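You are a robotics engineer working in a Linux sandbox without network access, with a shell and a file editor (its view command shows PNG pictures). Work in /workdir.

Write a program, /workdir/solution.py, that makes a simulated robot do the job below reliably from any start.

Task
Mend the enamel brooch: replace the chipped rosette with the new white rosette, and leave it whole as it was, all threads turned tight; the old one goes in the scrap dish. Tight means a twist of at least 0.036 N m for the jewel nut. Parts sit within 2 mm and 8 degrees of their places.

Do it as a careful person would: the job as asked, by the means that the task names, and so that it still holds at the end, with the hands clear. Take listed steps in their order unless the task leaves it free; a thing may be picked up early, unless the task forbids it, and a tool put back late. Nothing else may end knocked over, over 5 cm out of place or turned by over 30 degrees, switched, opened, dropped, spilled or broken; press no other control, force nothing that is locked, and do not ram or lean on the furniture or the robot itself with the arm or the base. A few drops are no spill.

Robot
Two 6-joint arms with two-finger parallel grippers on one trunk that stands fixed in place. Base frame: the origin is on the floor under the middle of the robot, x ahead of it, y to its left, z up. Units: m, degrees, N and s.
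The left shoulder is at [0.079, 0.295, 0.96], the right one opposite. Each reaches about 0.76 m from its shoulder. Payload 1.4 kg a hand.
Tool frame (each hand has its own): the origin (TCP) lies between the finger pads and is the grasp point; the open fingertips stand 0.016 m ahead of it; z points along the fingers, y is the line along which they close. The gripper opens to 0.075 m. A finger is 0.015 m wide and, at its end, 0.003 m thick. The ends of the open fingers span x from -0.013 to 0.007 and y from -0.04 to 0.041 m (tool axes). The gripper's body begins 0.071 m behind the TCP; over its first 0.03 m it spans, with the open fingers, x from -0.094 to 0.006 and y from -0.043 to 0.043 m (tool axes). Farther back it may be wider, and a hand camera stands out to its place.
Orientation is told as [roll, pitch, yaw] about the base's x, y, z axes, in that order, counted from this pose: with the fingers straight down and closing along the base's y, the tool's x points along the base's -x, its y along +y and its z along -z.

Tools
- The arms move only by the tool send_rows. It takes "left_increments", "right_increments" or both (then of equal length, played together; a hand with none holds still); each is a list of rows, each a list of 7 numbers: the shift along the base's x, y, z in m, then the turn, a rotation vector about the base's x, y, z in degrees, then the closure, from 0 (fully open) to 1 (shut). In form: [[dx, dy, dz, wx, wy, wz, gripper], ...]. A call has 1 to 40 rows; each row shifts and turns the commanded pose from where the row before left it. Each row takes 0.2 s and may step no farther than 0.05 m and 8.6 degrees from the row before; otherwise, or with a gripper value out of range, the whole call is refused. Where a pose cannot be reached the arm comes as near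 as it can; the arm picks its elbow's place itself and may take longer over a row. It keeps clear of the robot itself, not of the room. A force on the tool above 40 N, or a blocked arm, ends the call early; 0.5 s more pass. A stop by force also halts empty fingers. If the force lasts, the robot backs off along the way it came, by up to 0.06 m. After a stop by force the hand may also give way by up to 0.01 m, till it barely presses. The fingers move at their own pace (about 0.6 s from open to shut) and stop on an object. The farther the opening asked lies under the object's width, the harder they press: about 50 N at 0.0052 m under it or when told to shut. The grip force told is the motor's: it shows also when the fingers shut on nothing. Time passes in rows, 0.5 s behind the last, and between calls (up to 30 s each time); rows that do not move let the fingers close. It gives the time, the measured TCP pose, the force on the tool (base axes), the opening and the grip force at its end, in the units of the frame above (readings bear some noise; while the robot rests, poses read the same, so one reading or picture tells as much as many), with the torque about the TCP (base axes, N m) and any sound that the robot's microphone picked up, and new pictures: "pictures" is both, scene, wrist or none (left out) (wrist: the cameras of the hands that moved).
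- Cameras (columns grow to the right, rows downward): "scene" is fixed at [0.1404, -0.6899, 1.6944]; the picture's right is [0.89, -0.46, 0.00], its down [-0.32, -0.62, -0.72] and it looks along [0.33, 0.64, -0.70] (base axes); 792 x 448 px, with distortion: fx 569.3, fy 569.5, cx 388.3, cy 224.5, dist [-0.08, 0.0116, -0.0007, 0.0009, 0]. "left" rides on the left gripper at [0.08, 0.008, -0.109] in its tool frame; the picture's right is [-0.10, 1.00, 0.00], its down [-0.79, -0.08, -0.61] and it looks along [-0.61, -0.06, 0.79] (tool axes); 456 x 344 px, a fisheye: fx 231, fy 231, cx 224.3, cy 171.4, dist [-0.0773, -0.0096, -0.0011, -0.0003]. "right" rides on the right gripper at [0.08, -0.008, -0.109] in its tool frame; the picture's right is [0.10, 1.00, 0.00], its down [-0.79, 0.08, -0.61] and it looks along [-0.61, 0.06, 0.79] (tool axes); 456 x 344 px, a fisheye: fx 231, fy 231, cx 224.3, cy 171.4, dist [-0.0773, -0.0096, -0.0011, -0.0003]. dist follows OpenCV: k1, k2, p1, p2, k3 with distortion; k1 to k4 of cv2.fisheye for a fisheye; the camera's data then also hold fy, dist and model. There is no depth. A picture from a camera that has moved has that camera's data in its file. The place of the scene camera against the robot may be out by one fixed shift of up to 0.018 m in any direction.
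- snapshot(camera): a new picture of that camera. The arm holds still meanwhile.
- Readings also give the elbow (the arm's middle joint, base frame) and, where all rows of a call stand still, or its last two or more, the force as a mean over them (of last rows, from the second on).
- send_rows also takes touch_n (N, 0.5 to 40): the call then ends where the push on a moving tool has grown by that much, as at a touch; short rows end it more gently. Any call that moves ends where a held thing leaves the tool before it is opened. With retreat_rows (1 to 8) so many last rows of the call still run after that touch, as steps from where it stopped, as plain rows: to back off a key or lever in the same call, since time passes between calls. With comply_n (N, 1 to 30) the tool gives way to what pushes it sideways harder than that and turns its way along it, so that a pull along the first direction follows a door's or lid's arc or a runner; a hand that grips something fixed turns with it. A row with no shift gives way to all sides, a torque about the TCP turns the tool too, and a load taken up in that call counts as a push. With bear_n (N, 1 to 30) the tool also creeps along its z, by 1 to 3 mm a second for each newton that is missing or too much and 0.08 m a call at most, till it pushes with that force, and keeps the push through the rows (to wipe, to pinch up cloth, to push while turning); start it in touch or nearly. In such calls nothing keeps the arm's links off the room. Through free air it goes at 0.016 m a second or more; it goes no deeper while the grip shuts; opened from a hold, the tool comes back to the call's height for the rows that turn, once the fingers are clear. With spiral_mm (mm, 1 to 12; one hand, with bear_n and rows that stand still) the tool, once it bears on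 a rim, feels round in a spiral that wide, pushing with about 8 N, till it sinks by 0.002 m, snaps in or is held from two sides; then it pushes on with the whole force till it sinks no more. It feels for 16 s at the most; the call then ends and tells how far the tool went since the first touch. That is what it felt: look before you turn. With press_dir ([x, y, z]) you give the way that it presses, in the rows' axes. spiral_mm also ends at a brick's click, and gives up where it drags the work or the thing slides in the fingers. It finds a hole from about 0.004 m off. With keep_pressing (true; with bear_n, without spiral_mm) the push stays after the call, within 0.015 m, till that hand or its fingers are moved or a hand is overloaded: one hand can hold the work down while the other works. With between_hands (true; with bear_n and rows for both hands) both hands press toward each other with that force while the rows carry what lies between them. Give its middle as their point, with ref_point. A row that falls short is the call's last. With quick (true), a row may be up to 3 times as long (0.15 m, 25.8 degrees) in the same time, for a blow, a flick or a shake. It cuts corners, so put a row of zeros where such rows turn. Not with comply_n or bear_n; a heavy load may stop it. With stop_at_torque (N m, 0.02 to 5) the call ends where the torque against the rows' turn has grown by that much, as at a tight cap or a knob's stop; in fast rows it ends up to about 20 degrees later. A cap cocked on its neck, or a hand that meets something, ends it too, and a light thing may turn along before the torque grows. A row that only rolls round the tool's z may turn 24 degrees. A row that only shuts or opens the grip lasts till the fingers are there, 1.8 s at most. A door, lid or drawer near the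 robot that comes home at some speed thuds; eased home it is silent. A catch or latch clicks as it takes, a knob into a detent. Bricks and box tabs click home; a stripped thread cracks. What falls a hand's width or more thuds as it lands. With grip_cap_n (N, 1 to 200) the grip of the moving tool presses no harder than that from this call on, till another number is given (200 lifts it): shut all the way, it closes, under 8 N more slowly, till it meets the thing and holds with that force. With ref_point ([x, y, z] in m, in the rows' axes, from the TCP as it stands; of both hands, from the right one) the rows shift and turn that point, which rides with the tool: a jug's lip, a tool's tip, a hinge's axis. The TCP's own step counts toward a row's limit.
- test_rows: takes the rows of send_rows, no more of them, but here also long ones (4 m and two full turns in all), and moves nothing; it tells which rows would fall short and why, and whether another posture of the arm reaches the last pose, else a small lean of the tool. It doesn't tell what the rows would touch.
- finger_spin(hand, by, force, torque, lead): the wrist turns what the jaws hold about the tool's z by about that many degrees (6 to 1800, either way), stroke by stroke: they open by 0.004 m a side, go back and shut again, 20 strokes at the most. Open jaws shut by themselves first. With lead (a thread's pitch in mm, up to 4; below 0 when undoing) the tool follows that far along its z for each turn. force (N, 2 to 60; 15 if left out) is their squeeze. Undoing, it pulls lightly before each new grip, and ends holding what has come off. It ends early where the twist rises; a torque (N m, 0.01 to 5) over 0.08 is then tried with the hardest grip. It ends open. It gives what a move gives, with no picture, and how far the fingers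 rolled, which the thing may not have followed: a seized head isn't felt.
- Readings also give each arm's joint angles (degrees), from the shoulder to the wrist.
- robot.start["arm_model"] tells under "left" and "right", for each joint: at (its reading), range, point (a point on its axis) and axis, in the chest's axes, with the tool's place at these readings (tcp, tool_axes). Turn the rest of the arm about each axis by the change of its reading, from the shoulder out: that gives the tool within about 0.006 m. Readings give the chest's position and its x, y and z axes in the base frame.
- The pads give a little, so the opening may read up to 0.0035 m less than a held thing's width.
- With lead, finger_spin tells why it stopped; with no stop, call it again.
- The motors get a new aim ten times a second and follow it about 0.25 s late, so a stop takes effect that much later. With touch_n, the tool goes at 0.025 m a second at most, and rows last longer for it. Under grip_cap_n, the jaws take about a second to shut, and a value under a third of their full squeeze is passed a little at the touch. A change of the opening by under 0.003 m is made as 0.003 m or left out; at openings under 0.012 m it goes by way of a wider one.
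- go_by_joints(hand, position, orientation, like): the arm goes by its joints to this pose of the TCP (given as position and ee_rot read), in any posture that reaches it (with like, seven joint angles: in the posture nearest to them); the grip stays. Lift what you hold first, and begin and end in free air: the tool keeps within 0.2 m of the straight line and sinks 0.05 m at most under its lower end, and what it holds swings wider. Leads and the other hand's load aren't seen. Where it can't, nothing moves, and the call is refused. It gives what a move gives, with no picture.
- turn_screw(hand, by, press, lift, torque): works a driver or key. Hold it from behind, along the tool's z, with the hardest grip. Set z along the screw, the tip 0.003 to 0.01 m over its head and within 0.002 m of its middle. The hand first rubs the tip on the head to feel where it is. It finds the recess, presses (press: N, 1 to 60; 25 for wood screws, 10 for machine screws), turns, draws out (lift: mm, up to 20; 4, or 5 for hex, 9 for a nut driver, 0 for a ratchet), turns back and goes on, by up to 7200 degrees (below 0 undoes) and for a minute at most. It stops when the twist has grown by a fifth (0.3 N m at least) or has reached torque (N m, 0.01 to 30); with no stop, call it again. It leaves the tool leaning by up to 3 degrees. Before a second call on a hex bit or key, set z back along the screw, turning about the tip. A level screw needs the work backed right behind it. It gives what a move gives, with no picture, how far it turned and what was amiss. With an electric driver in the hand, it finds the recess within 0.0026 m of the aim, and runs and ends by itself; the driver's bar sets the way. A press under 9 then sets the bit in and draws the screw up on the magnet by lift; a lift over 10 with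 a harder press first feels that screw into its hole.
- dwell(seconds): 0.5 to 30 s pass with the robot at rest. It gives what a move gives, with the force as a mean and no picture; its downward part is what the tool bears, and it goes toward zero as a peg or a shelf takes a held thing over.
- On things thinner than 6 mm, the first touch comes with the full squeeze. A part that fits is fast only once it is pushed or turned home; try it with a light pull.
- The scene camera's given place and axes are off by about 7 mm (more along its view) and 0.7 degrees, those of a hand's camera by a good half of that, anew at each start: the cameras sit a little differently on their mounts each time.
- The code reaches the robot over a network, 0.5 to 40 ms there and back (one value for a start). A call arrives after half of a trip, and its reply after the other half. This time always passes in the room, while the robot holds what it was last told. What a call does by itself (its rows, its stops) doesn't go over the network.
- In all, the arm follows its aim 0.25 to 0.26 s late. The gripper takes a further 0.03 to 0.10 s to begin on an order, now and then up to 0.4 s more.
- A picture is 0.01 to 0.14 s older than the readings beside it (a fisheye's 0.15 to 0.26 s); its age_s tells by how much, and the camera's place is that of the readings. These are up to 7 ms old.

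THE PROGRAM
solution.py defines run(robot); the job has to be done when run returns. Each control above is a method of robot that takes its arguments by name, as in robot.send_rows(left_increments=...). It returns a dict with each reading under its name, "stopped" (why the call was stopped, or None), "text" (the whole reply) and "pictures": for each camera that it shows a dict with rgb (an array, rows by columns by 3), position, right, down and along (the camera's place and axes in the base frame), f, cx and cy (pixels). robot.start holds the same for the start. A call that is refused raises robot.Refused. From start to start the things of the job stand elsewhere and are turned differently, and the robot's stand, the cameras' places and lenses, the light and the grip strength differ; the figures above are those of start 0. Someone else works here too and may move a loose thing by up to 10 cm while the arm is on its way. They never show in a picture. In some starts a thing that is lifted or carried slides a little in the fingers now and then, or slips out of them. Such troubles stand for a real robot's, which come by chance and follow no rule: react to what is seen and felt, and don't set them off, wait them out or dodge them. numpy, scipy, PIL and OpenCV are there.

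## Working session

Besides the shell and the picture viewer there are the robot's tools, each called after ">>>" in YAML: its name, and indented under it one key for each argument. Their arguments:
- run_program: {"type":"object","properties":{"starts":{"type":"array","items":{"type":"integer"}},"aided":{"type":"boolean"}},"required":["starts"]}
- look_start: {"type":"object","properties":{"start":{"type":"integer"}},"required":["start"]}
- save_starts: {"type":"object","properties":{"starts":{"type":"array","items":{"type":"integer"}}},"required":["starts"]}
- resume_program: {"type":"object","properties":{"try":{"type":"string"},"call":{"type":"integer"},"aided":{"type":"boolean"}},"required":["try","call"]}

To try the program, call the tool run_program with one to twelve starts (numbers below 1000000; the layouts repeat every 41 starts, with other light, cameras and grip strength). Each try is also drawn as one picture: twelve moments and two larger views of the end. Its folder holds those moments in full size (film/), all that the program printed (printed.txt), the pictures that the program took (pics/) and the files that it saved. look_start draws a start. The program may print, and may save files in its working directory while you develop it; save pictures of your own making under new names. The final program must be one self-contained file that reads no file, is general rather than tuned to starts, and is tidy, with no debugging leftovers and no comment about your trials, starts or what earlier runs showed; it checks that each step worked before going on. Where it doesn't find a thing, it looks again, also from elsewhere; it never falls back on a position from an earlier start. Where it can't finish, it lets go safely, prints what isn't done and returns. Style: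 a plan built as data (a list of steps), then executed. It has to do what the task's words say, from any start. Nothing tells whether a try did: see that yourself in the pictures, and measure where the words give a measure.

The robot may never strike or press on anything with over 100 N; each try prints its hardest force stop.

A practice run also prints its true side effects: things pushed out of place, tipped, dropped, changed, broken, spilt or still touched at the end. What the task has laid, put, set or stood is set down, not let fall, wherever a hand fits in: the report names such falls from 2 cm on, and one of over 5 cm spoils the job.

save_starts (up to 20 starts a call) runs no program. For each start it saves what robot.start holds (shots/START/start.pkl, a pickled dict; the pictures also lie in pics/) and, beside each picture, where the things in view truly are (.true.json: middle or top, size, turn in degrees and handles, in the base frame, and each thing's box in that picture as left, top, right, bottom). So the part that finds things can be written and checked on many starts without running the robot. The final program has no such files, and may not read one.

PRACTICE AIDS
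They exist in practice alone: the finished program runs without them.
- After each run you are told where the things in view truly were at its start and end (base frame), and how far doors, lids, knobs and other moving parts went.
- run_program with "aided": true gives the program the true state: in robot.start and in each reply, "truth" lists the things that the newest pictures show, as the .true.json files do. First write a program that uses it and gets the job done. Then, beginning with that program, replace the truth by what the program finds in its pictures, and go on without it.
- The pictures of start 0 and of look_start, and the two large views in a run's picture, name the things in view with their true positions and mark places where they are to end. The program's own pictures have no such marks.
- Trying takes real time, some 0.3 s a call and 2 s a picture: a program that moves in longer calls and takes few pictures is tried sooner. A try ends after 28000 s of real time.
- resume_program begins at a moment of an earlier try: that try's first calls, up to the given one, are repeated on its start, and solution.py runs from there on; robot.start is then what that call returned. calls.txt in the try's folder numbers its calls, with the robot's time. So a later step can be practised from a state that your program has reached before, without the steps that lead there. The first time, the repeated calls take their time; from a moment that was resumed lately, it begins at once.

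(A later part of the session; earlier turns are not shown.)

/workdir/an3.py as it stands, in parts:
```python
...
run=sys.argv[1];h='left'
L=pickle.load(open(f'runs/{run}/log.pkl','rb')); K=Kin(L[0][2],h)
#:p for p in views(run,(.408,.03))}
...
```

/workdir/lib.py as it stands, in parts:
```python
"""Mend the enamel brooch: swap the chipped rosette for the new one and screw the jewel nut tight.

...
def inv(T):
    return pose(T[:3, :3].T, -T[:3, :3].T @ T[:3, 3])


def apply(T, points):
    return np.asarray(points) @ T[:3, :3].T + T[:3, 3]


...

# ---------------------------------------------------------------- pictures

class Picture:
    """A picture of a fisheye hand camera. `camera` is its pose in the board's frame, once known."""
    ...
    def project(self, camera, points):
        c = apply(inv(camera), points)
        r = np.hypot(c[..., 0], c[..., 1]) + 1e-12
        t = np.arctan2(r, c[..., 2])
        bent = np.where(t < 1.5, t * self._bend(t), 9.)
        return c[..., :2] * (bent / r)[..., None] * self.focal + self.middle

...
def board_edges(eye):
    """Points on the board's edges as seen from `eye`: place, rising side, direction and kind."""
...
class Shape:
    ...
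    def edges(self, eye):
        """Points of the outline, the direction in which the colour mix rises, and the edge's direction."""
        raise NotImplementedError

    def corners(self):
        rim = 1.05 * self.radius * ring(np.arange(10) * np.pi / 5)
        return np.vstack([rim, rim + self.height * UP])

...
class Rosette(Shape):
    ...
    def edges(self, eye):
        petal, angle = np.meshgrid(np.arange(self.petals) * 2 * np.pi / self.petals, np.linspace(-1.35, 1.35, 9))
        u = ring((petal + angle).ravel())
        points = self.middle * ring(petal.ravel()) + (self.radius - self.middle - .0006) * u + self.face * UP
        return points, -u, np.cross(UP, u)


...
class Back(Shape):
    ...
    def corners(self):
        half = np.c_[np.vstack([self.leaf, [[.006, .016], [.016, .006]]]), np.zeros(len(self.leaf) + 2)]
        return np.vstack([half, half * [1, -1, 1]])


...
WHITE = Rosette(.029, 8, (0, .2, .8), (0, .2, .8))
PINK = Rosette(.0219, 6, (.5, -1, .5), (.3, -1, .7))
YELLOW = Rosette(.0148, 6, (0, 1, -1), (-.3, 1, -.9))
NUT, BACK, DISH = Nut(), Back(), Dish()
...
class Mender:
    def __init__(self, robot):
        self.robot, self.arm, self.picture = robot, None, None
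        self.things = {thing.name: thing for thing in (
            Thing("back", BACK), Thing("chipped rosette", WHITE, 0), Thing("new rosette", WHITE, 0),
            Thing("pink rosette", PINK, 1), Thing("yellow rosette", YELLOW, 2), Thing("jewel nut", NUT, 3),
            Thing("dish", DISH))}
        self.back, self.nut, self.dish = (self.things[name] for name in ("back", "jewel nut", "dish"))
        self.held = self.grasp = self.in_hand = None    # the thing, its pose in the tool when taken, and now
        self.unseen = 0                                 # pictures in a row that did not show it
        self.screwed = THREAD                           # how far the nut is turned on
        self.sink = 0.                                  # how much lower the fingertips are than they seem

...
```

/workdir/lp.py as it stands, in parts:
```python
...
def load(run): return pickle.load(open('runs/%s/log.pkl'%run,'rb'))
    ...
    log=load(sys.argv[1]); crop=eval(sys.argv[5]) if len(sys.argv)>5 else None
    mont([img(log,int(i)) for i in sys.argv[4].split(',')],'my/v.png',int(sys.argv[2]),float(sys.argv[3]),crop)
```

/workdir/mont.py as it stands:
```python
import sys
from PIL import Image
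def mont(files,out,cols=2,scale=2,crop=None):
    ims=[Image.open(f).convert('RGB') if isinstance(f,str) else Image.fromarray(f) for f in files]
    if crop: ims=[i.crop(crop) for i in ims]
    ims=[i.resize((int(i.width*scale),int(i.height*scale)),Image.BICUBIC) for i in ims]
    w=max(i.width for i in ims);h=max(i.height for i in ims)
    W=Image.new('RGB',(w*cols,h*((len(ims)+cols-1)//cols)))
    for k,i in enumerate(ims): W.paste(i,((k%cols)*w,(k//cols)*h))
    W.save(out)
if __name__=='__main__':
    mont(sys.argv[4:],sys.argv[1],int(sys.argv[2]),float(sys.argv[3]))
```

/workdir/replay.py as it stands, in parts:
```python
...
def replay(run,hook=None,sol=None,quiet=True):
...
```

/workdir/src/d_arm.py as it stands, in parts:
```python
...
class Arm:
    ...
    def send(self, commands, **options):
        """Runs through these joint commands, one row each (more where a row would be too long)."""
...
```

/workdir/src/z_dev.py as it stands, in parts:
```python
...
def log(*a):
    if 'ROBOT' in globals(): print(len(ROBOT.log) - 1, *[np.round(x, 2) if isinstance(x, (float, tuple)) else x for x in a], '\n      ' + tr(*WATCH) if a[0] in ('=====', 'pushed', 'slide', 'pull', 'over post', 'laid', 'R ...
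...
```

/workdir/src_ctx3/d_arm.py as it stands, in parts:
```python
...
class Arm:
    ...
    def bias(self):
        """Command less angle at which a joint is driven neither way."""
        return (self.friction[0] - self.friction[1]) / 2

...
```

```bash
cd /workdir && grep -v "fit back" runs/025_start24/printed.txt | cut -c1-170 | sed -n '/39 =====/,/91 RECOVER/p'; python3 - <<'EOF'
import pickle,numpy as np
np.set_printoptions(precision=2,suppress=True,linewidth=200)
L=pickle.load(open('runs/025_start24/log.pkl','rb'))
for i in range(40,92):
    n,k,o=L[i]
    if n=='send_rows': print(i,len(k['left_increments']),o['left_joint angles'],o['left_position'],o['stopped'])
L=pickle.load(open('runs/025_start2/log.pkl','rb'))
for i in range(420,438):
    n,k,o=L[i]
    if n=='send_rows': print(i,len(k['left_increments']),o['left_joint angles'],o['left_position'],o['stopped'])
EOF
```

```text
39 ===== lay_aside jewel nut 
      jewel [ 0  0 50] y-90 t0 | yellow [ 0  0 41] y-90 t0 | pink [ 0  0 35] y-90 t0 | chipped [ 0  0 30] y-90 t0 | new [-40  95  11] y-80 t0 | back [-11   0  32] y-90 t0
39 strokes 16 -89.32 50.68 
42 look True 1.00 tip [ 2.28  0.45 70.2 ] tilt 15.8 yaw -88.7 open 35.9 jump [ 1.34  1.07 -1.13] 
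42      miss [-1.87 -0.11 -7.4  -0.26  0.44 -0.33] 
48 look True 0.99 tip [ 0.51  0.8  63.15] tilt 15.7 yaw -88.8 open 35.9 jump [ 0.75 -0.78  0.05] 
48      miss [-0.09 -0.29 -0.35 -0.34 -0.16 -0.15] 
49 look True 0.99 tip [ 0.45  0.79 63.15] tilt 15.6 yaw -88.8 open 35.9 jump [-0.02 -0.07 -0.  ] 
49      miss [ -0.1   -0.34 -14.36  -0.35  -0.13  -0.15] 
59 look True 1.00 tip [ 1.08  0.72 51.65] tilt 15.5 yaw -89.3 open 35.9 jump [ 0.37  0.19 -0.11] 
59      miss [-0.7  -0.38 -2.86 -0.47 -0.22  0.31] 
61 look True 0.99 tip [ 0.07  0.13 47.87] tilt 15.8 yaw -89.7 open 35.9 jump [-0.11 -0.1   0.92] 
61      miss [ 0.35  0.42  0.92 -0.23 -0.48  0.76] 
66 look True 1.00 tip [ 0.28  0.66 57.44] tilt 15.6 yaw -88.9 open 35.9 jump [ 0.07 -0.25 -0.1 ] 
66      miss [ 0.02 -0.22 -8.65 -0.39 -0.36 -0.01] 
74 look True 1.00 tip [-3.01  1.37 43.05] tilt 15.2 yaw -89.1 open 35.9 jump [ 0.73 -1.66  1.99] 
74      miss [ 3.86 -0.7   5.74 -0.84 -1.96  0.36] 
81 look True 0.96 tip [ 1.26  1.44 48.48] tilt 15.0 yaw -88.4 open 35.9 jump [ 2.09 -1.03  2.71] 
81      miss [-0.78 -1.13  0.32 -1.   -0.83 -0.49] 
86 look True 0.92 tip [-3.5   2.07 51.87] tilt 15.1 yaw -88.6 open 35.9 jump [ 3.6  -4.63  5.72] 
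86      miss [ 4.33 -1.54 -3.07 -1.03 -1.91 -0.08] 
Setback: the hand does not get to its place
91 RECOVER 
40 2 [19.5, 55.5, 0.0, 53.5, 69.4, 89.5, 10.6] [0.4829, 0.1403, 0.8449] None
41 22 [18.1, 66.5, 0.0, 31.7, 74.5, 74.8, -67.4] [0.5598, 0.1316, 0.8447] None
43 2 [18.2, 67.2, 0.0, 31.3, 75.2, 74.6, -67.6] [0.557, 0.1312, 0.8399] None
44 2 [18.2, 67.3, 0.0, 32.5, 73.9, 74.5, -67.8] [0.5576, 0.1313, 0.834] None
45 2 [18.2, 66.4, 0.0, 32.5, 73.9, 74.4, -67.8] [0.5591, 0.1298, 0.8419] None
46 2 [18.2, 66.9, 0.0, 32.2, 73.6, 74.7, -67.6] [0.5606, 0.1304, 0.8386] None
47 2 [18.2, 66.7, 0.0, 32.6, 73.9, 74.7, -67.6] [0.5588, 0.1311, 0.8386] None
50 2 [18.2, 67.1, 0.0, 34.6, 73.2, 74.5, -68.5] [0.553, 0.1326, 0.8257] None
51 2 [18.2, 67.1, 0.0, 34.7, 71.6, 74.5, -68.1] [0.5591, 0.1305, 0.8259] None
52 2 [18.2, 67.0, 0.0, 34.9, 71.5, 74.5, -67.8] [0.5586, 0.1304, 0.8255] None
53 2 [18.3, 67.3, 0.0, 33.8, 71.8, 74.5, -68.3] [0.5612, 0.1291, 0.8278] None
54 2 [18.3, 67.2, 0.0, 33.3, 72.6, 74.5, -67.8] [0.5603, 0.1292, 0.8317] None
55 2 [18.3, 67.1, 0.0, 34.3, 72.4, 74.5, -67.8] [0.5573, 0.1297, 0.8279] None
56 2 [18.2, 67.2, 0.0, 34.0, 72.1, 74.9, -67.9] [0.5601, 0.131, 0.8287] None
57 2 [18.2, 68.0, 0.0, 34.1, 72.0, 74.7, -68.1] [0.558, 0.131, 0.8213] None
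58 2 [18.1, 67.2, 0.0, 34.2, 72.0, 74.7, -68.1] [0.5597, 0.1317, 0.827] None
60 2 [18.1, 67.4, 0.0, 34.8, 71.6, 74.4, -68.5] [0.5586, 0.1316, 0.823] None
62 2 [18.2, 67.3, 0.0, 34.5, 71.7, 74.7, -68.2] [0.5595, 0.1314, 0.8246] None
63 2 [18.2, 67.1, 0.0, 32.7, 72.2, 74.7, -67.6] [0.5645, 0.1288, 0.8352] None
64 2 [18.2, 67.2, 0.0, 32.4, 73.6, 74.7, -67.6] [0.5595, 0.1306, 0.8353] None
65 2 [18.2, 67.5, 0.0, 32.4, 73.6, 74.7, -67.8] [0.5588, 0.1309, 0.8324] None
67 2 [18.1, 67.8, 0.0, 33.1, 73.0, 74.5, -67.8] [0.5584, 0.1315, 0.8266] None
68 2 [18.2, 69.3, 0.0, 31.5, 73.2, 74.5, -68.0] [0.5601, 0.1304, 0.8206] None
69 2 [18.3, 69.2, 0.0, 28.8, 75.5, 74.5, -68.0] [0.5609, 0.1295, 0.8337] None
70 2 [18.3, 72.2, 0.0, 26.4, 77.1, 74.7, -67.3] [0.5557, 0.1314, 0.8171] None
71 2 [18.3, 72.1, 0.0, 26.9, 76.2, 74.8, -67.7] [0.5586, 0.1308, 0.8164] None
72 2 [18.3, 71.0, 0.0, 29.1, 74.9, 74.5, -67.9] [0.5582, 0.1305, 0.8165] None
73 2 [18.2, 69.9, 0.0, 30.4, 74.5, 74.5, -68.1] [0.5579, 0.1306, 0.8207] None
75 2 [18.2, 69.5, 0.0, 30.5, 73.5, 74.8, -68.1] [0.5621, 0.1302, 0.8229] None
76 2 [18.2, 69.3, 0.0, 29.8, 74.4, 74.8, -68.1] [0.5617, 0.1305, 0.8284] None
77 2 [18.2, 69.7, 0.0, 30.7, 74.5, 74.8, -68.1] [0.5576, 0.1317, 0.821] None
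78 2 [18.3, 68.9, 0.0, 30.3, 73.9, 74.8, -68.1] [0.5626, 0.1299, 0.8296] None
79 2 [18.3, 68.8, 0.0, 30.5, 73.8, 74.9, -67.4] [0.5619, 0.1298, 0.8291] None
80 2 [18.3, 69.2, 0.0, 30.1, 74.0, 75.1, -67.2] [0.5618, 0.1301, 0.8279] None
82 2 [18.3, 69.5, 0.0, 29.5, 74.5, 74.8, -67.2] [0.5614, 0.1294, 0.8283] None
83 2 [18.3, 69.6, 0.0, 27.9, 75.0, 74.4, -67.9] [0.565, 0.1273, 0.834] None
84 2 [18.3, 69.4, 0.0, 27.2, 75.9, 74.5, -67.9] [0.5645, 0.1279, 0.8395] None
85 2 [18.3, 69.2, 0.0, 28.1, 76.0, 74.8, -67.6] [0.5613, 0.1294, 0.8364] None
87 2 [18.3, 69.5, 0.0, 29.5, 74.1, 74.8, -67.9] [0.5631, 0.1286, 0.8278] None
88 2 [18.3, 69.5, 0.0, 29.2, 74.2, 74.8, -67.4] [0.5637, 0.1283, 0.829] None
89 2 [18.3, 69.8, 0.0, 29.9, 74.0, 74.8, -67.8] [0.5617, 0.1295, 0.8239] None
90 2 [18.2, 69.2, 0.0, 28.7, 74.3, 74.5, -68.1] [0.5663, 0.1281, 0.8345] None
91 2 [18.2, 69.1, 0.0, 29.3, 74.7, 74.5, -68.1] [0.5624, 0.1293, 0.832] None
421 2 [35.1, 57.3, 0.0, 56.3, 68.8, 88.0, 15.0] [0.4087, 0.034, 0.8217] None
422 2 [35.2, 57.1, 0.0, 56.2, 68.8, 87.9, 15.2] [0.4089, 0.0327, 0.8235] None
423 2 [35.2, 57.1, 0.0, 56.2, 69.1, 87.9, 15.2] [0.4081, 0.033, 0.824] None
424 2 [35.2, 56.9, 0.0, 56.2, 69.1, 87.9, 15.1] [0.4083, 0.0325, 0.8253] None
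425 2 [35.2, 56.9, 0.0, 56.1, 69.4, 87.9, 15.1] [0.4072, 0.0334, 0.8262] None
426 2 [35.2, 57.0, 0.0, 54.6, 70.0, 87.9, 15.1] [0.4109, 0.0307, 0.831] None
427 2 [35.2, 57.0, 0.0, 54.3, 71.0, 87.9, 15.1] [0.4092, 0.0326, 0.8327] None
429 6 [35.1, 57.0, 0.0, 51.4, 73.8, 88.0, 15.1] [0.4104, 0.0323, 0.8449] None
430 3 [35.1, 57.0, 0.0, 51.5, 73.8, 88.0, 15.1] [0.4104, 0.0323, 0.8449] None
431 7 [37.2, 47.7, 0.0, 59.9, 74.6, 87.8, 17.7] [0.3795, 0.0328, 0.883] None
433 3 [37.2, 47.7, 0.0, 59.9, 74.6, 87.8, 17.7] [0.3796, 0.0329, 0.883] None
434 4 [37.2, 47.3, 0.0, 60.5, 74.1, 87.9, 17.3] [0.3791, 0.0333, 0.8831] None
436 37 [37.2, 50.0, 0.0, 69.2, 62.6, 87.9, 17.4] [0.3792, 0.0333, 0.8239] stopped in row 23 (left hand): the force on the tool changed by as much as was asked; the commanded pose now lies on the row's line, as far along as the tool got
437 2 [37.2, 50.0, 0.0, 69.2, 62.6, 87.9, 17.3] [0.3793, 0.0334, 0.824] None
```

```bash
cd /workdir && cat lp.py; cat > ov.py <<'EOF'
# ov.py RUN cols scale idx,.. : pictures with the board model and things drawn at the estimated camera
import sys,pickle,numpy as np,cv2
from lib import *
run,cols,scale,idx=sys.argv[1],int(sys.argv[2]),float(sys.argv[3]),[int(i) for i in sys.argv[4].split(',')]
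crop=eval(sys.argv[5]) if len(sys.argv)>5 else None
L=pickle.load(open(f'runs/{run}/log.pkl','rb')); N={n:k for n,a,k in pickle.load(open(f'runs/{run}/notes.pkl','rb')) if a[0]=='look'}
shapes={'back':BACK,'chipped rosette':WHITE,'new rosette':WHITE,'pink rosette':PINK,'yellow rosette':YELLOW,'jewel nut':NUT}
ims=[]
for i in idx:
    o=L[i][2]; side=[s for s in o['pictures'] if s!='scene'][0]; P=Picture(o['pictures'][side],.05)
    im=cv2.resize(o['pictures'][side]['rgb'][...,::-1],None,fx=scale,fy=scale,interpolation=cv2.INTER_CUBIC)
    def dots(pts,c):
        for u in P.project(cam,pts): cv2.circle(im,tuple(np.round((u+.5)*scale-.5).astype(int).tolist()),1,c,-1)
    if i in N:
        cam=N[i]['camera']; dots(board_edges(cam[:3,3])[0],(0,255,0))
        for k,T in N[i]['things'].items():
            if T is None: continue
            if k=='dish': dots(apply(T,DISH.corners()),(255,0,255))
            else: dots(apply(T,shapes[k].edges(apply(inv(T),cam[:3,3]))[0][::2]),(255,0,0))
    if crop: im=im[int(crop[1]*scale):int(crop[3]*scale),int(crop[0]*scale):int(crop[2]*scale)].copy()
    cv2.putText(im,str(i),(5,20),0,.7,(0,0,255),2); ims.append(im)
while len(ims)%cols: ims.append(0*ims[0])
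cv2.imwrite('my/v.png',np.vstack([np.hstack(ims[r:r+cols]) for r in range(0,len(ims),cols)]))
EOF
sed -i 's/^import sys,pickle,numpy as np,cv2$/import sys,pickle,numpy as np,cv2/' ov.py; python3 ov.py 025_start24 2 1.6 66,74,81,86
```

```text
import pickle,sys,numpy as np
from mont import mont
def load(run): return pickle.load(open('runs/%s/log.pkl'%run,'rb'))
def img(log,i,side=None):
    P=log[i][2]['pictures']; return P[side or list(P)[0]]['rgb']
if __name__=='__main__':
    log=load(sys.argv[1]); crop=eval(sys.argv[5]) if len(sys.argv)>5 else None
    mont([img(log,int(i)) for i in sys.argv[4].split(',')],'my/v.png',int(sys.argv[2]),float(sys.argv[3]),crop)
```

View /workdir/my/v.png

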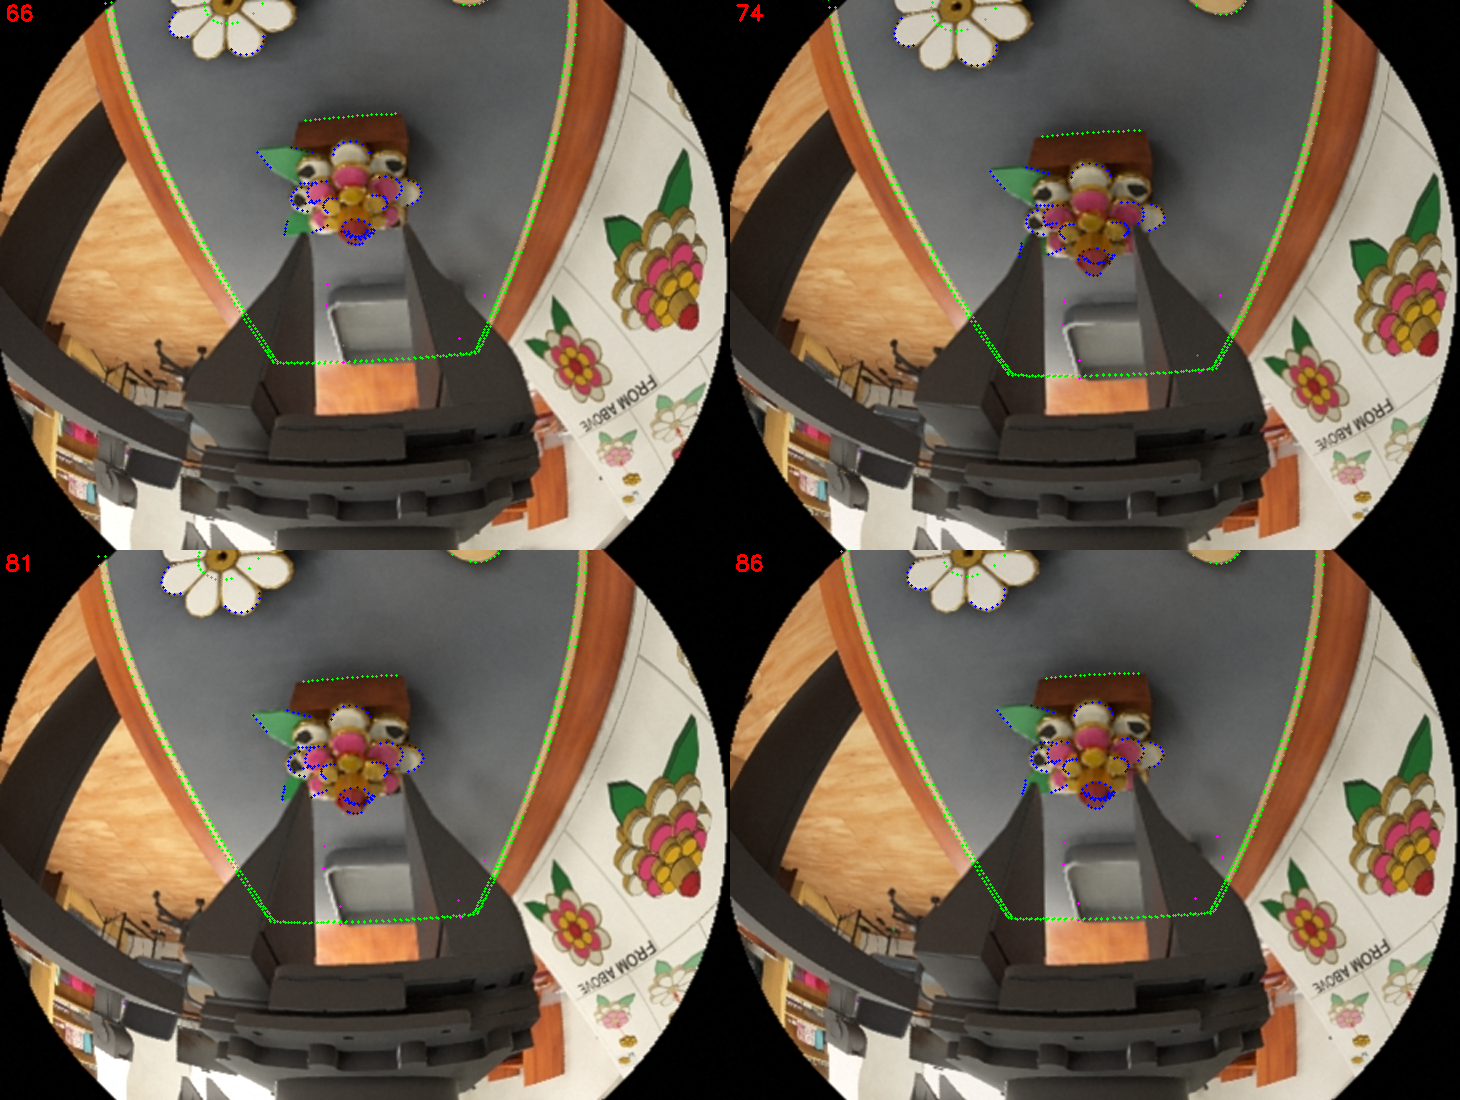

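```bash
cd /workdir && cat > offs.py <<'EOF'
import sys,numpy as np
from replay import replay
np.set_printoptions(precision=2,suppress=True,linewidth=200)
R=[]
def hook(g):
    A=g['Arm']; reg=A.register
    def r2(self,p):
        ok=reg(self,p); b=g['inv'](self.base)
        R.append((len(g['ROBOT'].log)-1,ok,p.share,self.offset.copy(),self.play.copy(),b[:3,3]*1e3,np.degrees(g['rotvec'](b)),self.q.copy(),np.sqrt(np.diag(self.doubt))[6:12])); return ok
    A.register=r2
replay(sys.argv[1],hook)
for r in R[::int(sys.argv[2])]: print(r[0],r[1],'%.2f'%r[2],'off',r[3],'base',r[5].round(0),r[6].round(1),'q',r[7].round(0))
EOF
python3 offs.py 025_start24 1; python3 offs.py 025_start2 5
```

```text
0 True 1.00 off [ 0.25 -0.27 -0.14 -0.24 -0.37 -0.29] base [559. 119. 766.] [-0.   0.  -2.9] q [45. 18. 81. 81. 89. 44.]
5 True 0.91 off [ 0.46  0.88  1.03  1.19  0.55 -0.43] base [554. 126. 756.] [-0.1 -0.   1.7] q [21. 63. 27. 79. 91.  9.]
12 True 0.93 off [ 0.06  0.13  0.32  1.65  0.79 -0.48] base [554. 130. 759.] [-0.1 -0.   2. ] q [19. 62. 40. 63. 95. 21.]
15 True 1.00 off [ 0.22  1.23 -1.42  1.86  0.38 -2.28] base [556. 128. 756.] [-0. -0.  0.] q [20. 56. 53. 70. 89. 11.]
17 True 1.00 off [ 0.86  0.81 -1.51  2.37  0.39 -2.23] base [552. 123. 760.] [-0.  -0.  -0.5] q [19. 59. 60. 59. 89. 11.]
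22 True 1.00 off [ 0.74  0.85 -1.49  2.25  0.42 -2.13] base [553. 124. 759.] [-0.  -0.  -0.3] q [19. 60. 60. 59. 90. 11.]
30 True 0.99 off [ 0.74  0.85 -1.5   2.29  0.38 -2.18] base [553. 124. 759.] [-0.  -0.  -0.4] q [19. 60. 61. 57. 90. 11.]
34 True 1.00 off [ 0.74  0.86 -1.49  2.28  0.38 -2.18] base [553. 124. 759.] [-0.  -0.  -0.4] q [20. 60. 62. 57. 90. 11.]
38 True 1.00 off [ 0.74  0.85 -1.49  2.28  0.38 -2.17] base [553. 124. 759.] [-0.  -0.  -0.3] q [19. 60. 62. 57. 90. 11.]
42 True 1.00 off [ 0.72  0.92 -1.67  2.29  0.46 -2.39] base [553. 123. 759.] [ 0.  -0.  -0.7] q [ 18.  66.  32.  75.  75. -67.]
48 True 0.99 off [ 0.72  1.01 -1.78  2.37  0.52 -2.36] base [553. 123. 758.] [ 0.  -0.  -0.7] q [ 18.  67.  33.  74.  75. -68.]
49 True 0.99 off [ 0.74  1.09 -1.89  2.39  0.52 -2.42] base [554. 123. 758.] [ 0.  -0.  -0.8] q [ 18.  67.  33.  74.  75. -68.]
59 True 1.00 off [ 0.75  1.22 -2.04  2.4   0.51 -2.52] base [554. 123. 758.] [ 0.  -0.  -0.9] q [ 18.  67.  34.  72.  75. -68.]
61 True 0.99 off [ 0.78  1.29 -2.09  2.39  0.5  -2.6 ] base [554. 122. 758.] [ 0. -0. -1.] q [ 18.  67.  35.  72.  74. -69.]
66 True 1.00 off [ 0.79  1.34 -2.16  2.42  0.52 -2.63] base [554. 122. 757.] [ 0.  -0.  -1.1] q [ 18.  68.  32.  74.  75. -68.]
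74 True 1.00 off [ 0.79  1.47 -2.1   2.47  0.52 -2.61] base [554. 122. 757.] [ 0. -0. -1.] q [ 18.  70.  30.  74.  75. -68.]
81 True 0.96 off [ 0.78  1.49 -1.92  2.48  0.57 -2.6 ] base [554. 122. 758.] [ 0.  -0.1 -1. ] q [ 18.  69.  30.  74.  75. -67.]
86 True 0.92 off [ 0.79  1.61 -1.67  2.65  0.6  -2.55] base [554. 122. 758.] [ 0.1 -0.1 -1. ] q [ 18.  69.  28.  76.  75. -68.]
0 True 0.93 off [ 0.03 -0.34 -0.25 -0.35  0.59  0.11] base [406.  32. 766.] [0.  0.  1.9] q [30. 14. 86. 80. 89. 30.]
21 True 0.99 off [-0.44  0.19 -0.29 -1.63  2.39  0.34] base [421.  36. 758.] [0.1 0.1 0.6] q [48. 58. 64. 60. 88. 23.]
44 True 0.96 off [-0.38  1.65 -2.61 -0.47  2.22  0.62] base [423.  32. 755.] [0.1 0.1 0.9] q [ 38.  45.  74.  63.  78. -85.]
66 True 0.98 off [-0.55  1.69 -2.87 -0.13  2.05  0.75] base [423.  33. 756.] [0.1 0.1 1.2] q [ 38.  45.  78.  58.  78. -85.]
91 True 0.94 off [-0.57  1.69 -2.88 -0.06  2.03  1.03] base [424.  32. 756.] [0.1 0.1 1.5] q [ 38.  44.  79.  57.  78. -85.]
115 True 1.00 off [-0.57  1.7  -2.91 -0.04  1.96  1.02] base [423.  32. 756.] [0.1 0.1 1.5] q [ 38.  44.  78.  58.  78. -85.]
134 True 0.98 off [-0.56  1.69 -2.95  0.    1.99  1.05] base [423.  32. 756.] [0.1 0.1 1.6] q [ 38.  44.  78.  58.  78. -85.]
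157 True 0.96 off [-0.57  1.66 -2.93  0.01  1.99  1.14] base [423.  33. 756.] [0.1 0.1 1.6] q [ 38.  45.  78.  58.  78. -85.]
177 True 0.98 off [-0.56  1.64 -2.93  0.    2.05  1.07] base [423.  33. 756.] [0.1 0.1 1.6] q [ 38.  45.  77.  59.  78. -86.]
198 True 0.95 off [-0.57  1.62 -2.93  0.02  2.    1.35] base [423.  33. 757.] [0.1 0.1 1.9] q [ 38.  45.  78.  58.  78. -86.]
219 True 0.95 off [-0.48  1.64 -2.95  0.03  2.03  1.2 ] base [423.  32. 756.] [0.1 0.1 1.7] q [ 38.  44.  77.  59.  78. -90.]
233 True 1.00 off [-0.32  1.58 -2.8  -0.12  2.39  1.39] base [424.  33. 756.] [0.1 0.1 1.7] q [46. 43. 75. 65. 98. 97.]
250 True 0.99 off [-0.35  1.83 -2.81 -0.3   2.52  1.53] base [424.  34. 755.] [0.1 0.1 1.8] q [46. 43. 76. 64. 98. 97.]
270 True 1.00 off [-0.33  2.53 -3.78 -0.61  2.27  1.23] base [425.  31. 752.] [0.1 0.2 1.5] q [36. 59. 55. 69. 88.  9.]
286 True 1.00 off [-0.37  2.56 -3.81 -0.64  2.24  1.19] base [426.  32. 752.] [0.1 0.2 1.5] q [36. 59. 54. 70. 88.  9.]
302 True 1.00 off [-0.69  1.81 -1.99 -1.55  2.19  0.93] base [426.  34. 751.] [0.1 0.2 1.5] q [39. 43. 92. 48. 88. 10.]
320 True 1.00 off [-0.45  1.62 -1.79 -1.72  2.14  0.87] base [424.  33. 751.] [0.1 0.2 1.2] q [36. 58. 54. 70. 88.  8.]
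343 True 1.00 off [-0.47  1.51 -1.76 -1.64  2.13  0.84] base [423.  33. 752.] [0.1 0.2 1.2] q [36. 60. 54. 69. 88.  8.]
365 True 0.96 off [-0.46  1.26 -1.16 -1.89  2.06  0.44] base [422.  34. 751.] [0.2 0.4 0.7] q [21. 47. 82. 53. 88. -8.]
381 True 1.00 off [-0.3   1.34 -1.2  -1.91  2.03  0.38] base [422.  33. 751.] [0.2 0.4 0.6] q [35. 58. 55. 69. 88. 12.]
408 True 1.00 off [-0.27  1.24 -1.21 -1.76  2.05  0.28] base [421.  34. 752.] [0.2 0.4 0.5] q [35. 59. 57. 67. 88. 15.]
435 True 0.93 off [-0.27  1.25 -1.17 -1.73  2.09  0.28] base [422.  34. 752.] [0.2 0.4 0.5] q [37. 47. 61. 74. 88. 17.]
```

```bash
cd /workdir && python3 - <<'EOF'
import sys,numpy as np,pickle
from replay import replay
np.set_printoptions(precision=2,suppress=True,linewidth=200)
R=[]
def hook(g):
    A=g['Arm']; reg=A.register; send=A.send
    def r2(self,p):
        t0=self.tip; p0=self.play.copy(); ok=reg(self,p); i=len(g['ROBOT'].log)-1
        o=g['ROBOT'].log[i][2]
        if i>40: R.append(('LOOK',i,t0*1e3,self.tip*1e3,p0,self.play.copy(),o.get('left_position'),o.get('left_joint angles')))
        return ok
    def s2(self,c,**k):
        send(self,c,**k); i=len(g['ROBOT'].log)-1
        if i>60: R.append((i,np.array(c[0]),np.array(c[-1]),self.q.copy(),self.tip*1e3,self.bias.copy(),np.array(self.reading['left_ft_force'])))
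    A.register=r2; A.send=s2
g=replay('025_start24',hook)
for r in R: print(*r)
print(g['ROBOT'].start['arm_model']['left'])
EOF
```

```text
LOOK 42 [ 1.17 -1.17 69.47] [ 2.28  0.45 70.2 ] [ 0.15 -0.06  0.06 -0.06  0.08  0.06] [ 0.07 -0.08  0.05 -0.07  0.11  0.07] None None
LOOK 48 [ 1.33  0.06 63.41] [ 0.51  0.8  63.15] [-0.01  0.06 -0.06 -0.06 -0.08 -0.06] [-0.02  0.05 -0.02  0.01 -0.   -0.  ] None None
LOOK 49 [ 0.51  0.8  63.15] [ 0.45  0.79 63.15] [-0.02  0.05 -0.02  0.01 -0.   -0.  ] [-0.01  0.05 -0.02  0.    0.01  0.  ] None None
LOOK 59 [ 0.87  0.34 51.64] [ 1.08  0.72 51.65] [ 0.14  0.06 -0.06  0.06  0.08  0.06] [ 0.1   0.06 -0.06  0.05  0.06  0.05] None None
LOOK 61 [ 0.2   0.5  48.72] [ 0.07  0.13 47.87] [ 0.1  -0.06 -0.06  0.06  0.08  0.06] [ 0.12  0.   -0.04  0.01  0.03  0.01] None None
62 [ 18.05  64.77  33.51  72.08  75.97 -67.07] [ 18.05  67.39  33.51  72.08  74.55 -68.16] [ 18.16  67.34  34.51  71.68  74.69 -68.2 ] [ 1.01  0.41 49.04] [-0.03  0.19 -1.3   0.46 -0.11 -0.02] [-0.9  0.  -1.8]
63 [ 18.13  67.45  33.36  72.15  74.57 -66.44] [ 18.13  67.45  33.36  72.15  74.57 -67.6 ] [ 18.23  67.1   32.67  72.15  74.67 -67.6 ] [ 6.45 -1.56 59.03] [-0.03  0.11 -1.15  0.46 -0.12  0.  ] [-4.9  0.5 -0.5]
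64 [ 18.2   67.33  32.44  75.23  74.55 -67.6 ] [ 18.2   67.33  32.44  73.77  74.55 -67.6 ] [ 18.22  67.19  32.4   73.6   74.7  -67.63] [ 1.34  0.25 59.99] [-0.03  0.23 -0.23  0.23 -0.12 -0.  ] [-0.3 -0.6 -0.4]
65 [ 18.2   70.68  32.31  73.81  74.58 -69.  ] [ 18.2   67.9   32.31  73.81  74.58 -67.91] [ 18.22  67.51  32.42  73.62  74.68 -67.77] [ 0.53  0.55 57.37] [-0.03  0.23 -0.09  0.21 -0.12 -0.  ] [ 2.1 -1.5  1.4]
LOOK 66 [ 0.53  0.55 57.37] [ 0.28  0.66 57.44] [-0.03 -0.06  0.06 -0.06 -0.08  0.06] [-0.01 -0.07  0.07 -0.03 -0.03  0.06] None None
67 [ 18.19  71.08  32.33  72.27  73.01 -67.82] [ 18.19  68.25  32.33  73.45  74.39 -67.82] [ 18.11  67.83  33.09  72.96  74.51 -67.78] [-0.31  0.63 52.24] [-0.03  0.29 -0.09  0.21 -0.12 -0.05] [-6.   1.2 -0.3]
68 [ 18.08  71.42  32.66  71.82  74.39 -68.97] [ 18.08  68.56  32.66  72.9   74.39 -67.89] [ 18.18  69.31  31.51  73.19  74.51 -68.  ] [ 1.47  0.1  45.55] [-0.03  0.33 -0.43  0.31 -0.12 -0.05] [-5.3  2.  -0.5]
69 [ 18.15  66.27  31.87  75.08  74.39 -68.  ] [ 18.15  68.98  31.87  73.85  74.39 -68.  ] [ 18.25  69.19  28.8   75.52  74.54 -68.  ] [ 2.13 -0.01 57.51] [-0.03  0.16  0.36  0.18 -0.12  0.01] [0.5 0.6 0.7]
70 [ 18.22  72.66  30.3   75.53  74.42 -66.14] [ 18.22  69.8   30.3   75.53  74.42 -67.32] [ 18.27  72.24  26.45  77.13  74.72 -67.26] [-3.63  1.61 42.07] [-0.03  0.03  1.5   0.01 -0.12  0.01] [-0.2 -0.1 -0.9]
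71 [ 18.24  68.83  27.95  74.54  74.6  -68.95] [ 18.24  71.52  27.95  75.65  74.6  -67.83] [ 18.27  72.1   26.9   76.2   74.79 -67.73] [-1.04  1.08 40.79] [-0.03 -0.14  1.5  -0.79 -0.12 -0.02] [ 5.5 -1.7  2.8]
72 [ 18.24  68.54  28.17  75.49  73.02 -69.16] [ 18.24  71.34  28.17  75.49  74.42 -68.07] [ 18.24  70.98  29.1   74.91  74.53 -67.91] [-1.04  1.11 40.91] [-0.03 -0.29  1.27 -0.71 -0.12 -0.05] [ 2.8 -0.5  1.9]
73 [ 18.21  67.77  29.28  74.85  74.41 -69.25] [ 18.21  70.4   29.28  74.85  74.41 -68.16] [ 18.23  69.87  30.37  74.47  74.51 -68.07] [-1.17  1.19 45.12] [-0.03 -0.12  0.17 -0.06 -0.12 -0.09] [-3.1  1.  -0.5]
LOOK 74 [-1.17  1.19 45.12] [-3.01  1.37 43.05] [-0.05  0.06 -0.06  0.06  0.08  0.06] [-0.02  0.13  0.02  0.13  0.06  0.03] None None
75 [ 18.2   67.01  29.91  73.04  76.1  -68.16] [ 18.2   69.47  29.91  74.04  74.69 -68.16] [ 18.23  69.54  30.54  73.53  74.83 -68.07] [ 2.05  0.32 45.51] [-0.03  0.06 -0.46  0.16 -0.12 -0.09] [-4.3  0.5 -1. ]
76 [ 18.2   66.7   30.08  75.29  74.7  -68.15] [ 18.2   69.18  30.08  74.41  74.7  -68.15] [ 18.2   69.28  29.83  74.44  74.8  -68.06] [ 1.75  0.57 50.47] [-0.03  0.01 -0.46  0.28 -0.12 -0.09] [-5.8  1.4  0.3]
77 [ 18.18  72.07  29.72  74.61  74.67 -68.15] [ 18.18  69.57  29.72  74.61  74.67 -68.15] [ 18.22  69.68  30.67  74.46  74.8  -68.09] [-1.81  1.57 45.4 ] [-0.03 -0.03 -0.1   0.17 -0.12 -0.09] [-2.3  1.5 -1.3]
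78 [ 18.19  66.59  30.14  73.37  74.68 -68.18] [ 18.19  69.12  30.14  74.12  74.68 -68.18] [ 18.25  68.89  30.33  73.95  74.81 -68.1 ] [ 2.41  0.03 52.27] [-0.03 -0.06 -0.52  0.17 -0.12 -0.09] [-3.6  1.1 -0.4]
79 [ 18.22  71.88  29.98  74.12  76.11 -66.33] [ 18.22  69.45  29.98  74.12  74.76 -67.55] [ 18.29  68.84  30.54  73.82  74.91 -67.4 ] [ 2.24 -0.16 52.34] [-0.03  0.04 -0.36  0.17 -0.12 -0.09] [-3.6  1.2 -0.6]
80 [ 18.26  72.14  30.08  74.    76.24 -66.15] [ 18.26  69.56  30.08  74.    74.89 -67.25] [ 18.31  69.19  30.12  74.03  75.09 -67.21] [ 2.45  0.1  51.65] [-0.03  0.19 -0.46  0.17 -0.13 -0.11] [-7.1  2.3 -1.3]
LOOK 81 [ 2.45  0.1  51.65] [ 1.26  1.44 48.48] [-0.02 -0.06  0.06 -0.06 -0.08 -0.06] [-0.07  0.1   0.15 -0.05  0.02 -0.  ] None None
82 [ 18.28  69.45  29.87  74.1   73.04 -67.29] [ 18.28  69.45  29.87  74.1   74.46 -67.29] [ 18.29  69.46  29.49  74.51  74.75 -67.19] [ 1.63  0.61 50.72] [-0.03  0.26 -0.25  0.07 -0.16 -0.08] [-1.5  0.8 -0.3]
83 [ 18.26  69.58  31.5   74.34  72.88 -69.39] [ 18.26  69.58  30.07  74.34  74.29 -68.12] [ 18.29  69.63  27.91  75.    74.41 -67.89] [ 5.35 -1.63 56.34] [-0.03  0.12  0.07 -0.17 -0.2  -0.08] [ 0.4 -0.1  1.1]
84 [ 18.26  69.74  28.1   76.61  75.87 -68.03] [ 18.26  69.74  28.1   75.71  74.49 -68.03] [ 18.28  69.36  27.19  75.92  74.52 -67.89] [ 4.48 -1.28 60.76] [-0.03  0.12  0.19 -0.42 -0.17 -0.13] [-4.   0.3 -0.1]
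85 [ 18.25  69.61  27.74  77.41  75.92 -66.68] [ 18.25  69.61  27.74  76.49  74.52 -67.84] [ 18.31  69.23  28.1   75.97  74.78 -67.6 ] [ 1.59  0.07 58.32] [-0.03  0.25  0.55 -0.34 -0.12 -0.13] [-5.1  1.9 -0.7]
LOOK 86 [ 1.59  0.07 58.32] [-3.5   2.07 51.87] [-0.07  0.06 -0.06 -0.06 -0.08 -0.06] [-0.09  0.37  0.26  0.21 -0.03 -0.03] None None
87 [ 18.28  69.48  28.2   73.68  74.61 -69.05] [ 18.28  69.48  28.2   74.77  74.61 -67.94] [ 18.33  69.51  29.52  74.11  74.76 -67.85] [ 0.91  0.41 47.06] [-0.03  0.25  0.1  -0.19 -0.17 -0.17] [-2.9  1.1 -0.9]
88 [ 18.3   66.87  28.91  74.09  74.59 -66.31] [ 18.3   69.43  28.91  74.09  74.59 -67.48] [ 18.34  69.54  29.2   74.18  74.79 -67.39] [ 1.38  0.2  47.7 ] [-0.03  0.11 -0.61 -0.02 -0.17 -0.14] [ 3.5 -0.8  0. ]
89 [ 18.31  66.77  28.75  75.19  74.62 -69.07] [ 18.31  69.42  28.75  74.45  74.62 -67.91] [ 18.29  69.76  29.89  74.01  74.77 -67.8 ] [-0.33  1.21 44.53] [-0.03  0.01 -0.45 -0.02 -0.17 -0.12] [ 6.1 -2.2 -0.6]
90 [ 18.26  66.18  29.09  74.12  73.01 -69.13] [ 18.26  69.07  29.09  74.12  74.38 -68.05] [ 18.2   69.18  28.71  74.33  74.51 -68.08] [ 4.3  -0.72 53.35] [-0.03 -0.12 -0.8   0.11 -0.17 -0.12] [-2.7  0.7 -0.6]
91 [ 18.17  69.07  28.5   76.05  74.35 -68.15] [ 18.17  69.07  28.5   75.06  74.35 -68.15] [ 18.21  69.12  29.34  74.73  74.49 -68.07] [ 0.66  0.38 51.55] [-0.03 -0.11 -0.21 -0.05 -0.16 -0.06] [-2.5  0.8 -1.2]
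92 [ 18.17  69.07  28.5   75.06  74.35 -68.15] [ 18.17  69.07  28.5   75.06  74.35 -68.15] [ 18.2   69.12  29.33  74.72  74.5  -68.07] [ 0.75  0.39 51.64] [-0.03 -0.11 -0.52  0.07 -0.16 -0.06] [-0.5  0.8 -0.6]
93 [ 18.17  69.07  28.5   75.06  74.35 -68.15] [ 18.17  69.07  28.5   75.06  74.35 -68.15] [ 18.2   69.11  29.33  74.73  74.5  -68.07] [ 0.75  0.38 51.74] [-0.03 -0.11 -0.52  0.07 -0.16 -0.06] [-1.1  0.1  0.8]
94 [ 18.17  69.07  28.5   75.06  74.35 -68.15] [ 18.17  69.07  28.5   75.06  74.35 -68.15] [ 18.21  69.1   29.31  74.72  74.49 -68.06] [ 0.84  0.29 51.83] [-0.03 -0.11 -0.52  0.07 -0.16 -0.06] [-0.9 -0.7 -0.2]
95 [ 18.17  69.07  28.5   75.06  74.35 -68.15] [ 18.17  69.07  28.5   75.06  74.35 -68.15] [ 18.21  69.1   29.31  74.72  74.49 -68.06] [ 0.84  0.29 51.83] [-0.03 -0.11 -0.52  0.07 -0.16 -0.06] [-2.   0.6 -0.9]
96 [ 18.17  69.07  28.5   75.06  74.35 -68.15] [ 18.17  69.07  28.5   75.06  74.35 -68.15] [ 18.21  69.09  29.31  74.73  74.5  -68.11] [ 0.83  0.28 51.92] [-0.03 -0.11 -0.52  0.07 -0.16 -0.06] [-1.2  1.  -0.1]
97 [ 18.17  69.07  28.5   75.06  74.35 -68.15] [ 18.17  69.07  28.5   75.06  74.35 -68.15] [ 18.21  69.09  29.3   74.73  74.5  -68.11] [ 0.92  0.28 52.02] [-0.03 -0.11 -0.52  0.07 -0.16 -0.06] [-1.9  1.4 -0.3]
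98 [ 18.17  69.07  28.5   75.06  74.35 -68.15] [ 18.17  69.07  28.5   75.06  74.35 -68.15] [ 18.21  68.99  29.31  74.63  74.48 -68.08] [ 1.08  0.2  52.8 ] [-0.03 -0.11 -0.52  0.07 -0.16 -0.06] [-4.3  0.9 -0.6]
{'at': [13.88, 10.19, 0.01, 90.44, 79.09, 90.11, 13.69], 'range': [[-148.0, 173.0], [-88.0, 118.0], [0.0, 0.0], [2.0, 175.0], [-88.0, 88.0], [2.0, 178.0], [-118.0, 118.0]], 'point': [[0.06, 0.3, -0.0409], [0.0794, 0.2952, 0.0], [0.0794, 0.2952, 0.0], [0.1248, 0.284, 0.2598], [0.3693, 0.2236, 0.2736], [0.408, 0.214, 0.1998], [0.3698, 0.2235, 0.1643]], 'axis': [[0.0, 0.0, -1.0], [0.2399, 0.9708, 0.0], [0.0, 0.0, 0.0], [0.2399, 0.9708, 0.0], [0.2399, 0.9708, 0.0], [0.9708, -0.2399, 0.0048], [-0.0051, -0.0008, 1.0]], 'slides': [False, False, False, False, False, False, False], 'tcp': [0.3265, 0.2238, 0.033], 'tool_axes': [[-1.0, 0.0033, -0.0051], [0.0033, 1.0, 0.0008], [0.0051, 0.0008, -1.0]]}
```

```bash
cd /workdir && python3 ov.py 025_start7 2 1.5 340,343 && cp my/v.png my/v1.png && python3 ov.py 025_start16 2 1.5 371,373,377,383 && python3 - <<'EOF'
import cv2,numpy as np
a=cv2.imread('my/v1.png');b=cv2.imread('my/v.png');cv2.imwrite('my/v.png',np.vstack([a,b]))
EOF
grep -E "fit dish" runs/025_start*/printed.txt | cut -c1-120 | head -24
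```

```text
runs/025_start16/printed.txt:12      fit dish [  22. -156.    0.] yaw -90.0 tilt 0.0 share 0.055 
runs/025_start16/printed.txt:352      fit dish [  24. -160.    0.] yaw 72.0 tilt 0.0 share 0.035 
runs/025_start16/printed.txt:354      fit dish [  18. -158.    0.] yaw 0.0 tilt 0.0 share 0.034 
runs/025_start16/printed.txt:356      fit dish [  18. -158.    0.] yaw 0.0 tilt 0.0 share 0.053 
runs/025_start16/printed.txt:371      fit dish [-50.  10.   0.] yaw -90.0 tilt 0.0 share 0.019 
runs/025_start16/printed.txt:373      fit dish [-54.  12.   0.] yaw -90.0 tilt 0.0 share 0.018 
runs/025_start16/printed.txt:375      fit dish [-54.  12.   0.] yaw -90.0 tilt 0.0 share 0.013 
runs/025_start16/printed.txt:377      fit dish [-54.  12.   0.] yaw -90.0 tilt 0.0 share 0.014 
runs/025_start16/printed.txt:379      fit dish [ -82. -120.    0.] yaw 30.0 tilt 0.0 share 0.012 
runs/025_start16/printed.txt:381      fit dish [ 74. -56.   0.] yaw 42.0 tilt 0.0 share 0.011 
runs/025_start16/printed.txt:383      fit dish [-50.  14.   0.] yaw -90.0 tilt 0.0 share 0.017 
runs/025_start16/printed.txt:385      fit dish [-58.  32.   0.] yaw -90.0 tilt 0.0 share 0.011 
runs/025_start2/printed.txt:12      fit dish [  24. -156.    0.] yaw -90.0 tilt 0.0 share 0.054 
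runs/025_start24/printed.txt:12      fit dish [  26. -156.    0.] yaw -90.0 tilt 0.0 share 0.050 
runs/025_start7/printed.txt:12      fit dish [  24. -156.    0.] yaw -90.0 tilt 0.0 share 0.052 
```

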